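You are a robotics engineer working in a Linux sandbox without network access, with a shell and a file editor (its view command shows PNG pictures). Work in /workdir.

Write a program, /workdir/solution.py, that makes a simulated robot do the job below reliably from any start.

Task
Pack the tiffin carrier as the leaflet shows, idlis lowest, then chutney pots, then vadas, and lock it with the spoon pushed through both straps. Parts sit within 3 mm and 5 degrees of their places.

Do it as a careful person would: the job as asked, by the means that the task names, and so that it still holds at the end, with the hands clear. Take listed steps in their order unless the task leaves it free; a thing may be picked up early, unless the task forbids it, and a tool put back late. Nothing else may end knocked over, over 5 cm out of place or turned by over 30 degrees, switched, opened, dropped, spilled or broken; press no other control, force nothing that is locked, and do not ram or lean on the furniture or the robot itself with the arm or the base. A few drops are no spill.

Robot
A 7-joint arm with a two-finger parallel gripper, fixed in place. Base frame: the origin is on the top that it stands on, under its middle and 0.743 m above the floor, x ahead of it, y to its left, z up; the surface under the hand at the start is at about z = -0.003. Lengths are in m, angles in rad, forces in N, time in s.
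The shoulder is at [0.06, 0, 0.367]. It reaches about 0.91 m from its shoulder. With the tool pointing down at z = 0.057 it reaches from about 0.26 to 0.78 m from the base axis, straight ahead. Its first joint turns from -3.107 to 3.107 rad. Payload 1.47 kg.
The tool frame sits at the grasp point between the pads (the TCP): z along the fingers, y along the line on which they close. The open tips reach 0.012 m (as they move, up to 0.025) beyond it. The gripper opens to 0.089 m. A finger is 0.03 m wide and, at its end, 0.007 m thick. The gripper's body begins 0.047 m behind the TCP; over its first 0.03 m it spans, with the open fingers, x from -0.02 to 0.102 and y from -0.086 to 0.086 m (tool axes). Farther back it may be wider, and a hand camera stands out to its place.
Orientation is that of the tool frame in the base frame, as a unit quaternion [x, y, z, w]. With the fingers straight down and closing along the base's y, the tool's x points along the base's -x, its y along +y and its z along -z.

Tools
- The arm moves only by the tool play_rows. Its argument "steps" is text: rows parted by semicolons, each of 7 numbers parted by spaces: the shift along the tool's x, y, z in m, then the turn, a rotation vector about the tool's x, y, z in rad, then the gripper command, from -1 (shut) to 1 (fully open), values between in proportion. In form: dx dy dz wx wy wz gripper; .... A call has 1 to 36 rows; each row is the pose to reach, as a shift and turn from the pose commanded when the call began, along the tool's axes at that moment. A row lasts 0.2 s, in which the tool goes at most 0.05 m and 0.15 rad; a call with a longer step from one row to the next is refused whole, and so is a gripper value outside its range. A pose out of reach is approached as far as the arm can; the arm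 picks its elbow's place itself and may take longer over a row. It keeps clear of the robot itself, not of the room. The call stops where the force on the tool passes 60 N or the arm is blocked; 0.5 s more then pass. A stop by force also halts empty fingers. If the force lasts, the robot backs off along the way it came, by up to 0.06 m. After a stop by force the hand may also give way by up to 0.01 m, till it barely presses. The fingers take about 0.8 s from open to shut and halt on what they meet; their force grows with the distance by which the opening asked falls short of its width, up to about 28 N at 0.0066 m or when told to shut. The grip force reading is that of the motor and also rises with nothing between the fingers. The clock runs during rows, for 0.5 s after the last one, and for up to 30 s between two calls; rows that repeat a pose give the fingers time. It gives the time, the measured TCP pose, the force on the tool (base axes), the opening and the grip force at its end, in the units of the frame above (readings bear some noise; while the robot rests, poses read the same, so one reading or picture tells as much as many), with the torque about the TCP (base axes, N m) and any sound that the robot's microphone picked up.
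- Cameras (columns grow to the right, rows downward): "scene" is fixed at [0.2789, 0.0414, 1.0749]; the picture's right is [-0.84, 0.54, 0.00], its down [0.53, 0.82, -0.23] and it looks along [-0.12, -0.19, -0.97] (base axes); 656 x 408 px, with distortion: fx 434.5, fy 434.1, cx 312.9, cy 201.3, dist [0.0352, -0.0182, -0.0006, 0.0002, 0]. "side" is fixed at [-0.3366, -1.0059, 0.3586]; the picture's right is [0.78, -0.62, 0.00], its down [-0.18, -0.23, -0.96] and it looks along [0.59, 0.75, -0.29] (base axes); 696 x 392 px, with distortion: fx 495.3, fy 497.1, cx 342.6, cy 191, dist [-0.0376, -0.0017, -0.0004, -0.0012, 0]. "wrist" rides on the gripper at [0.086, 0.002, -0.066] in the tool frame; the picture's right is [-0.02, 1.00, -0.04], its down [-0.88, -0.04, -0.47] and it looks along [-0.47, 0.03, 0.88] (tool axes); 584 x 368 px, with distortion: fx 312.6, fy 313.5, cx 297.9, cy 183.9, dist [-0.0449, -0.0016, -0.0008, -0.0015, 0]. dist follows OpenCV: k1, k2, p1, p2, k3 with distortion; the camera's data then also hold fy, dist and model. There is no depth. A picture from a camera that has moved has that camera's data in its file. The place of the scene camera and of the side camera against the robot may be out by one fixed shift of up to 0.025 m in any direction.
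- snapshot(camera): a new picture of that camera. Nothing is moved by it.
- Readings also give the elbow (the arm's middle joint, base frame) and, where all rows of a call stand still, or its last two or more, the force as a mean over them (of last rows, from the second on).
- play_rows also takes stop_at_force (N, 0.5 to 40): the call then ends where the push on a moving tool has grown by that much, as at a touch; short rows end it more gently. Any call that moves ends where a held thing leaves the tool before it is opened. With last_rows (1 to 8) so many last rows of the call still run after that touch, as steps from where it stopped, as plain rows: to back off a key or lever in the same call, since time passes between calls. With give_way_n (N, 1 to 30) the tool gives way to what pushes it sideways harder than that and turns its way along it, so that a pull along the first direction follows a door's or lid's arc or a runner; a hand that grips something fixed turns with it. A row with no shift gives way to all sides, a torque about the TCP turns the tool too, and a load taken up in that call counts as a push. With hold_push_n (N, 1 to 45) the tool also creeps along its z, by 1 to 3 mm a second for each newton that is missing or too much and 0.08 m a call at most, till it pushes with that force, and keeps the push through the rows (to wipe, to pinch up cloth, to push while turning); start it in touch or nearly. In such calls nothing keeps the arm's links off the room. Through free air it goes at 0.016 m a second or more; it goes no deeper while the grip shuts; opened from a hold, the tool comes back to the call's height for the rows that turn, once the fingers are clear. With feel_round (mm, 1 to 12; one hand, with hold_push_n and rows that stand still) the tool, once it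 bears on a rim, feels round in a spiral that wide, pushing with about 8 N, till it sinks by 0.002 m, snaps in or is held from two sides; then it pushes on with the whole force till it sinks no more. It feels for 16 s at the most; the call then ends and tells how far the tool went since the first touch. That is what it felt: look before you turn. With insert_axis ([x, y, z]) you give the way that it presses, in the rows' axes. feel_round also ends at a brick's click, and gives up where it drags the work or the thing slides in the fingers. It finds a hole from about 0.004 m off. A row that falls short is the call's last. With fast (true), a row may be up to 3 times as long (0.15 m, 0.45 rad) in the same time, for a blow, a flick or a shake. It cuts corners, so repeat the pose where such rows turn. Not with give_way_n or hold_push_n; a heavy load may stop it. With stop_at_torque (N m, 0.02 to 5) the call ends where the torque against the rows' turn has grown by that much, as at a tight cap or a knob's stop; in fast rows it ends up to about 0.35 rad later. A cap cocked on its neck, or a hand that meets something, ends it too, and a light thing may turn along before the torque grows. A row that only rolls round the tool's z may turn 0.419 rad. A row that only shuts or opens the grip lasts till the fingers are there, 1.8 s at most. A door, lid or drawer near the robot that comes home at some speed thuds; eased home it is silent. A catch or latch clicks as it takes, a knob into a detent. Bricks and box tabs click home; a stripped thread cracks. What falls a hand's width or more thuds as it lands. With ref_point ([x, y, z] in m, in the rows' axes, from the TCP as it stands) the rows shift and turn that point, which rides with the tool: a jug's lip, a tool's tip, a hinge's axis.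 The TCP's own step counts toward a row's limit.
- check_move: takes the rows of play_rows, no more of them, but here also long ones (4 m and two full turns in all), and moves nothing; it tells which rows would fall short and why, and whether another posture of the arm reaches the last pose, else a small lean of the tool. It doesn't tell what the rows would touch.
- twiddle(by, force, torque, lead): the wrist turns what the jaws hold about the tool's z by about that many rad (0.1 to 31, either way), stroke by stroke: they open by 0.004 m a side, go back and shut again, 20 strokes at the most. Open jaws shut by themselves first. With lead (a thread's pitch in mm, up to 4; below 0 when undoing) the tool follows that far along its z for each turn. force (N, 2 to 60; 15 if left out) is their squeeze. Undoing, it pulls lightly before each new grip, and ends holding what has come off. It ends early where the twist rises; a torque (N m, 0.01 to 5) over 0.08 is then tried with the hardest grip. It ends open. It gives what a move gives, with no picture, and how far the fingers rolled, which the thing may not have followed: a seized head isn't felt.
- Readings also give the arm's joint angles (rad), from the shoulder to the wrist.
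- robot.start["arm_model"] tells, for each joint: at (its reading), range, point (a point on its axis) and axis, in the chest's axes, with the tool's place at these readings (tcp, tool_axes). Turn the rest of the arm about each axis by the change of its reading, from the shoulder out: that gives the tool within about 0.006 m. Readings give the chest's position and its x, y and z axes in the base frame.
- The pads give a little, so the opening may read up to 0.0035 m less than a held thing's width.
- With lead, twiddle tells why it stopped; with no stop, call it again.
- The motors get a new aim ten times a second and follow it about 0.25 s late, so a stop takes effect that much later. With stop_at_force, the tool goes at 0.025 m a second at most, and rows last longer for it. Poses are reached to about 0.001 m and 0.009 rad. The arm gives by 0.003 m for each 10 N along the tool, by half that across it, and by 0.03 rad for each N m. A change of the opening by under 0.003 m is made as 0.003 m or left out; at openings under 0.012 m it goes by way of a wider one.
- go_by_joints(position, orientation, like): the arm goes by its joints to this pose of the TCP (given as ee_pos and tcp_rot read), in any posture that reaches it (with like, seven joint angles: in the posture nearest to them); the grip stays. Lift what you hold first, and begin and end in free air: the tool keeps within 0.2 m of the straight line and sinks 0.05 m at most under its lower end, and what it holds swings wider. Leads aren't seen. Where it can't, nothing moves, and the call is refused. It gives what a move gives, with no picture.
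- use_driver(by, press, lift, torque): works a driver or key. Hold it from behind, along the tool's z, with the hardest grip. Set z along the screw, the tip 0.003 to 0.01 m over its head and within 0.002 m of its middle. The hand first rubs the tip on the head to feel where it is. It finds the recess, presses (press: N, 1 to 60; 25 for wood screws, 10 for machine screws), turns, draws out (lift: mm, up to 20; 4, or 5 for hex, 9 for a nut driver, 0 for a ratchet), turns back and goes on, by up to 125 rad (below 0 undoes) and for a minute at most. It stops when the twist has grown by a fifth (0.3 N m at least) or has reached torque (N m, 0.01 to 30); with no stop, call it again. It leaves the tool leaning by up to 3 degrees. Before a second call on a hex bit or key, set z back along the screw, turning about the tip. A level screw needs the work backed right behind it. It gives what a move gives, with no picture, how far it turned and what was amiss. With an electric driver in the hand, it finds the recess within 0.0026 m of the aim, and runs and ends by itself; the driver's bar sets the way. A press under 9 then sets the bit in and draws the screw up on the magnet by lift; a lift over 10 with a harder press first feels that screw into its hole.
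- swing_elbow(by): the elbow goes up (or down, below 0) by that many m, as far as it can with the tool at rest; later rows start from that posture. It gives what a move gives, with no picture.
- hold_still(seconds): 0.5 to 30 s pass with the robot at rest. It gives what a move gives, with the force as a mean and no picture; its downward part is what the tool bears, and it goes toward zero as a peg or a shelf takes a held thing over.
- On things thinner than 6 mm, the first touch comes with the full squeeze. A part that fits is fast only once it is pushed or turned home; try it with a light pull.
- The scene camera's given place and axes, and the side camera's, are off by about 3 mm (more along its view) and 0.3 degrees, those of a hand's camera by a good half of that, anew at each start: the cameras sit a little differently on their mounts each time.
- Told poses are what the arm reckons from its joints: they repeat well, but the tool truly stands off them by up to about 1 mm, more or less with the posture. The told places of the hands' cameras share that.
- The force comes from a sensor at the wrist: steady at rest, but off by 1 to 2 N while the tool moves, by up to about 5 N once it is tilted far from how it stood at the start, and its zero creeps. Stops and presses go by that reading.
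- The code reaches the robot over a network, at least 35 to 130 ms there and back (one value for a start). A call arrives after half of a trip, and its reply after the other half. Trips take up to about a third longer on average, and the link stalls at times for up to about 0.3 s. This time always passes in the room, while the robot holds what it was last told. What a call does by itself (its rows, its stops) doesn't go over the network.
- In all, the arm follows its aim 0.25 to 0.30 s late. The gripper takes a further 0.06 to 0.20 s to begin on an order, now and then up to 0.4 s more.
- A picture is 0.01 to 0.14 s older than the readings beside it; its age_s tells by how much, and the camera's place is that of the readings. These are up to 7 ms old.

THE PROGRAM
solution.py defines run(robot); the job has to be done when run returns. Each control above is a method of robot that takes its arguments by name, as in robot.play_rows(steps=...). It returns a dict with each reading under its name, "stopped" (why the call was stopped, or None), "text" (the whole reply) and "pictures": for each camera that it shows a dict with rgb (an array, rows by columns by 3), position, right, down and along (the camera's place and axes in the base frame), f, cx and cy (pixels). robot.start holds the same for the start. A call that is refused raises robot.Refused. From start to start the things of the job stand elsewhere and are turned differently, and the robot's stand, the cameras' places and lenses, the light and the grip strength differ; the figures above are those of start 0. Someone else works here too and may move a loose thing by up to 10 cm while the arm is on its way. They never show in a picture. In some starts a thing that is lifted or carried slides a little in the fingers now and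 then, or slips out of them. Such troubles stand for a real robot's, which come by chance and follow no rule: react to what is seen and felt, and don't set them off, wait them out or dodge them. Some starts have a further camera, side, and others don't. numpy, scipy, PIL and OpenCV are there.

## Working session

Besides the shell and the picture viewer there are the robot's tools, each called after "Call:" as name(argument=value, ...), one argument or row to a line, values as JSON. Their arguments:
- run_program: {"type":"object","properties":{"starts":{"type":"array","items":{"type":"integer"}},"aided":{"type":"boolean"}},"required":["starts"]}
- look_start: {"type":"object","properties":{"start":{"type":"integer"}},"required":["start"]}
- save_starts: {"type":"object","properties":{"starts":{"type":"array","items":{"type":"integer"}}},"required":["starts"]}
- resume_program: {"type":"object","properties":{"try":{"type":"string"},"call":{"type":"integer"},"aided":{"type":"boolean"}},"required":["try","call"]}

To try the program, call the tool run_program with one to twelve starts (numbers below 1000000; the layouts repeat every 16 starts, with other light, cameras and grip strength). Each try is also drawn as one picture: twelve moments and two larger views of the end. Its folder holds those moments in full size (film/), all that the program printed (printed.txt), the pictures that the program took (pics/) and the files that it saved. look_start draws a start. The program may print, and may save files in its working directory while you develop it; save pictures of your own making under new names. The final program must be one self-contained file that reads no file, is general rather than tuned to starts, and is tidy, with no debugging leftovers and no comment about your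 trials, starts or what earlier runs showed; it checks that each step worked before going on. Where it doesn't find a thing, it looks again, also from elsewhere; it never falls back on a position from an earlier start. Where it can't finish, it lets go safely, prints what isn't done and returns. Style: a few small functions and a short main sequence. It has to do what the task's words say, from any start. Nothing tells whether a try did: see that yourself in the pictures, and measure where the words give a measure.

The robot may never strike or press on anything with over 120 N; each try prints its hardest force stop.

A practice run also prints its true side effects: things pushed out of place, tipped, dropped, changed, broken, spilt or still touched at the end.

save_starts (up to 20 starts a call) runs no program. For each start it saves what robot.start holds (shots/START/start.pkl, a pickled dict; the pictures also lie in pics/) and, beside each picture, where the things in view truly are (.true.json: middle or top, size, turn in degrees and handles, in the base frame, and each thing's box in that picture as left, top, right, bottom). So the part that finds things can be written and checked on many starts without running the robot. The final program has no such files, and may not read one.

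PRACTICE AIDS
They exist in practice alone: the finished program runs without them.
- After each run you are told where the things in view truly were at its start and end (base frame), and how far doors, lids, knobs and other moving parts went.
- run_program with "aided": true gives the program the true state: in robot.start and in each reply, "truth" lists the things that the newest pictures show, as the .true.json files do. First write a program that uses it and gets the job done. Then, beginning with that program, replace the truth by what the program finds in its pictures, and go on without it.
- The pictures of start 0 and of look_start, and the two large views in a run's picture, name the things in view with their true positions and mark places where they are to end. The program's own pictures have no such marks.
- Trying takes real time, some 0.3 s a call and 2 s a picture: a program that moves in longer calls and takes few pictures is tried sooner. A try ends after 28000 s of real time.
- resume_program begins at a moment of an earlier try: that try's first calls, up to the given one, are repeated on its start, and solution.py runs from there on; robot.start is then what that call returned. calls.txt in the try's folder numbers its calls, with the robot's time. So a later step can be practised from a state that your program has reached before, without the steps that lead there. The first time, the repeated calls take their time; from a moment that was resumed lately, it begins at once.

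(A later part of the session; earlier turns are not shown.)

View /tmp/m.png

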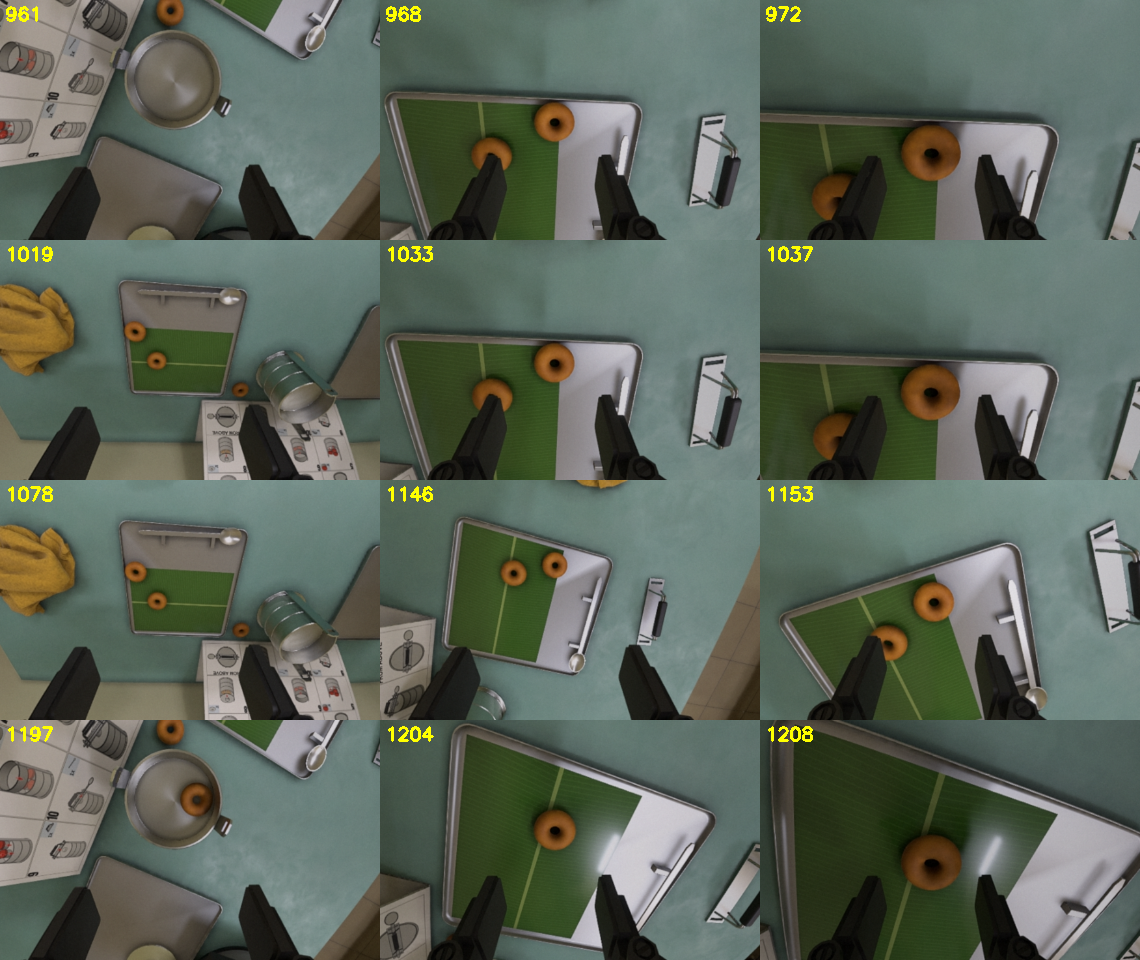

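```bash
cd /workdir && ./snaps 070_start406 38 66 106 153 190 235 282 317 354 395 432 471 508 543 580 627 660 699 961 1305 1356 1395; ./snaps 070_start406 66 106 153 282 317 354 395 432 471 508 543 580 >/dev/null; ./cs 070_start400 1000 1400 | fold -w 200
```

```text
38 [0.361 0.057 0.397]
66 [ 0.299 -0.355  0.358]
106 [ 0.299 -0.356  0.359]
153 [ 0.298 -0.357  0.359]
190 [ 0.298 -0.356  0.36 ]
235 [ 0.299 -0.356  0.358]
282 [ 0.299 -0.356  0.358]
317 [ 0.299 -0.355  0.359]
354 [ 0.301 -0.356  0.359]
395 [ 0.301 -0.357  0.359]
432 [ 0.303 -0.361  0.359]
471 [ 0.306 -0.363  0.359]
508 [ 0.308 -0.364  0.36 ]
543 [ 0.31  -0.364  0.358]
580 [ 0.309 -0.365  0.358]
627 [ 0.309 -0.366  0.359]
660 [ 0.311 -0.364  0.359]
699 [ 0.309 -0.366  0.359]
961 [ 0.31  -0.365  0.359]
1305 [ 0.311 -0.365  0.359]
1356 [ 0.31  -0.366  0.359]
1395 [ 0.311 -0.365  0.359]
p46gcp3hp4gch@1003 gch@1007 gch@1011 pgcph@1017 p2h@1021 p3h@1026 p7hp5gcph@1044 p2h@1048 p3h@1053 p2gcph@1060 pgcph@1066 pgcph@1072 p19hphphphphphphphphphphphphphphphphphphphphphphphphphphphphphphphp
hphphphphphphphphp3hphp3hph3php2hp4gcph@1200 pgcph@1206 p2gcp2hphphphphph2phphp5gcph@1238 pgcph@1244
```

View /tmp/m.png

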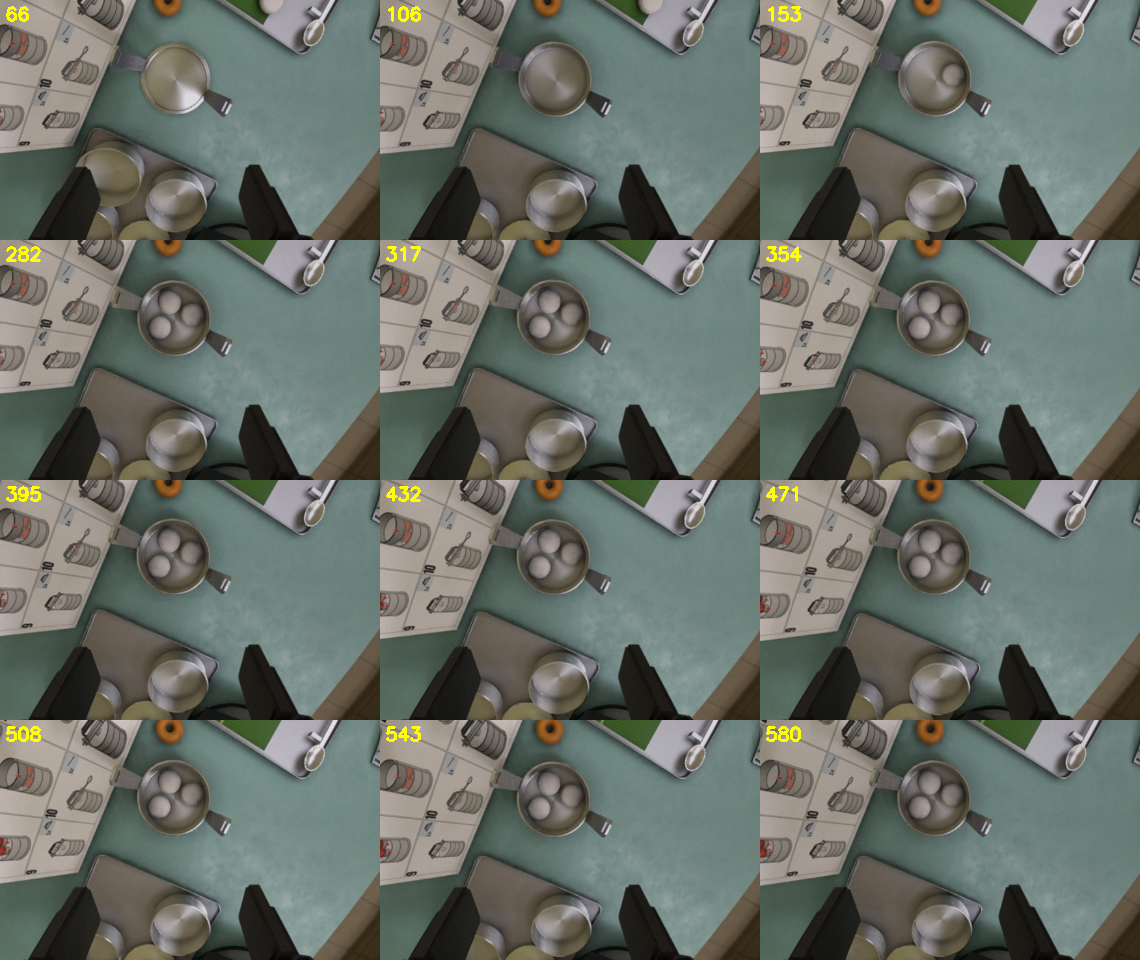

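```bash
cd /workdir && cmp solution.py final_070.py && echo "same as the build tried in run 070" && python3 lint.py solution.py && python3 -c "import ast;ast.parse(open('solution.py').read());print('parses')"; grep -n -i -E "DBG|truth|open\(|pickle|imwrite|np\.save|np\.load|sabotage|\blog\(|traceback|trial|start [0-9]" solution.py; grep -n "^import\|^from" solution.py; grep -n "print(" solution.py; cat runs/070_start*/printed.txt | sort | uniq -c
```

```text
same as the build tried in run 070
undefined set()
once ['run']
attrs never read set()
long fit 29
lines 1588 wide []
parses
5:import contextlib
6:import itertools
7:from collections import namedtuple
9:import cv2
10:import numpy as np
11:from scipy.spatial.transform import Rotation
1474:            print(f"Not done: the {worst.kind} sits {span(off) / MM:.0f} mm from its place")
1543:        print(f"Starting over with the {kind}: {trouble}")
1549:            print("Not done: the spoon has fallen on its face, and is not turned over")
1586:        print(f"Stopped, as {trouble}. Not packed: " + ", ".join(kind for kind, _ in todo))
      1 Starting over with the handle: it slipped out of the fingers
      2 Starting over with the idli: the idli is not where it was
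      1 Starting over with the idli: the idli slipped out of the fingers
      1 Starting over with the spoon: the spoon does not get to the strap
      1 Starting over with the tin: it slipped out of the fingers
      1 Starting over with the tin: the tin is not where it was
      2 Starting over with the vada: the vada is not between the fingers
      1 Starting over with the vada: the vada is not where it was
```

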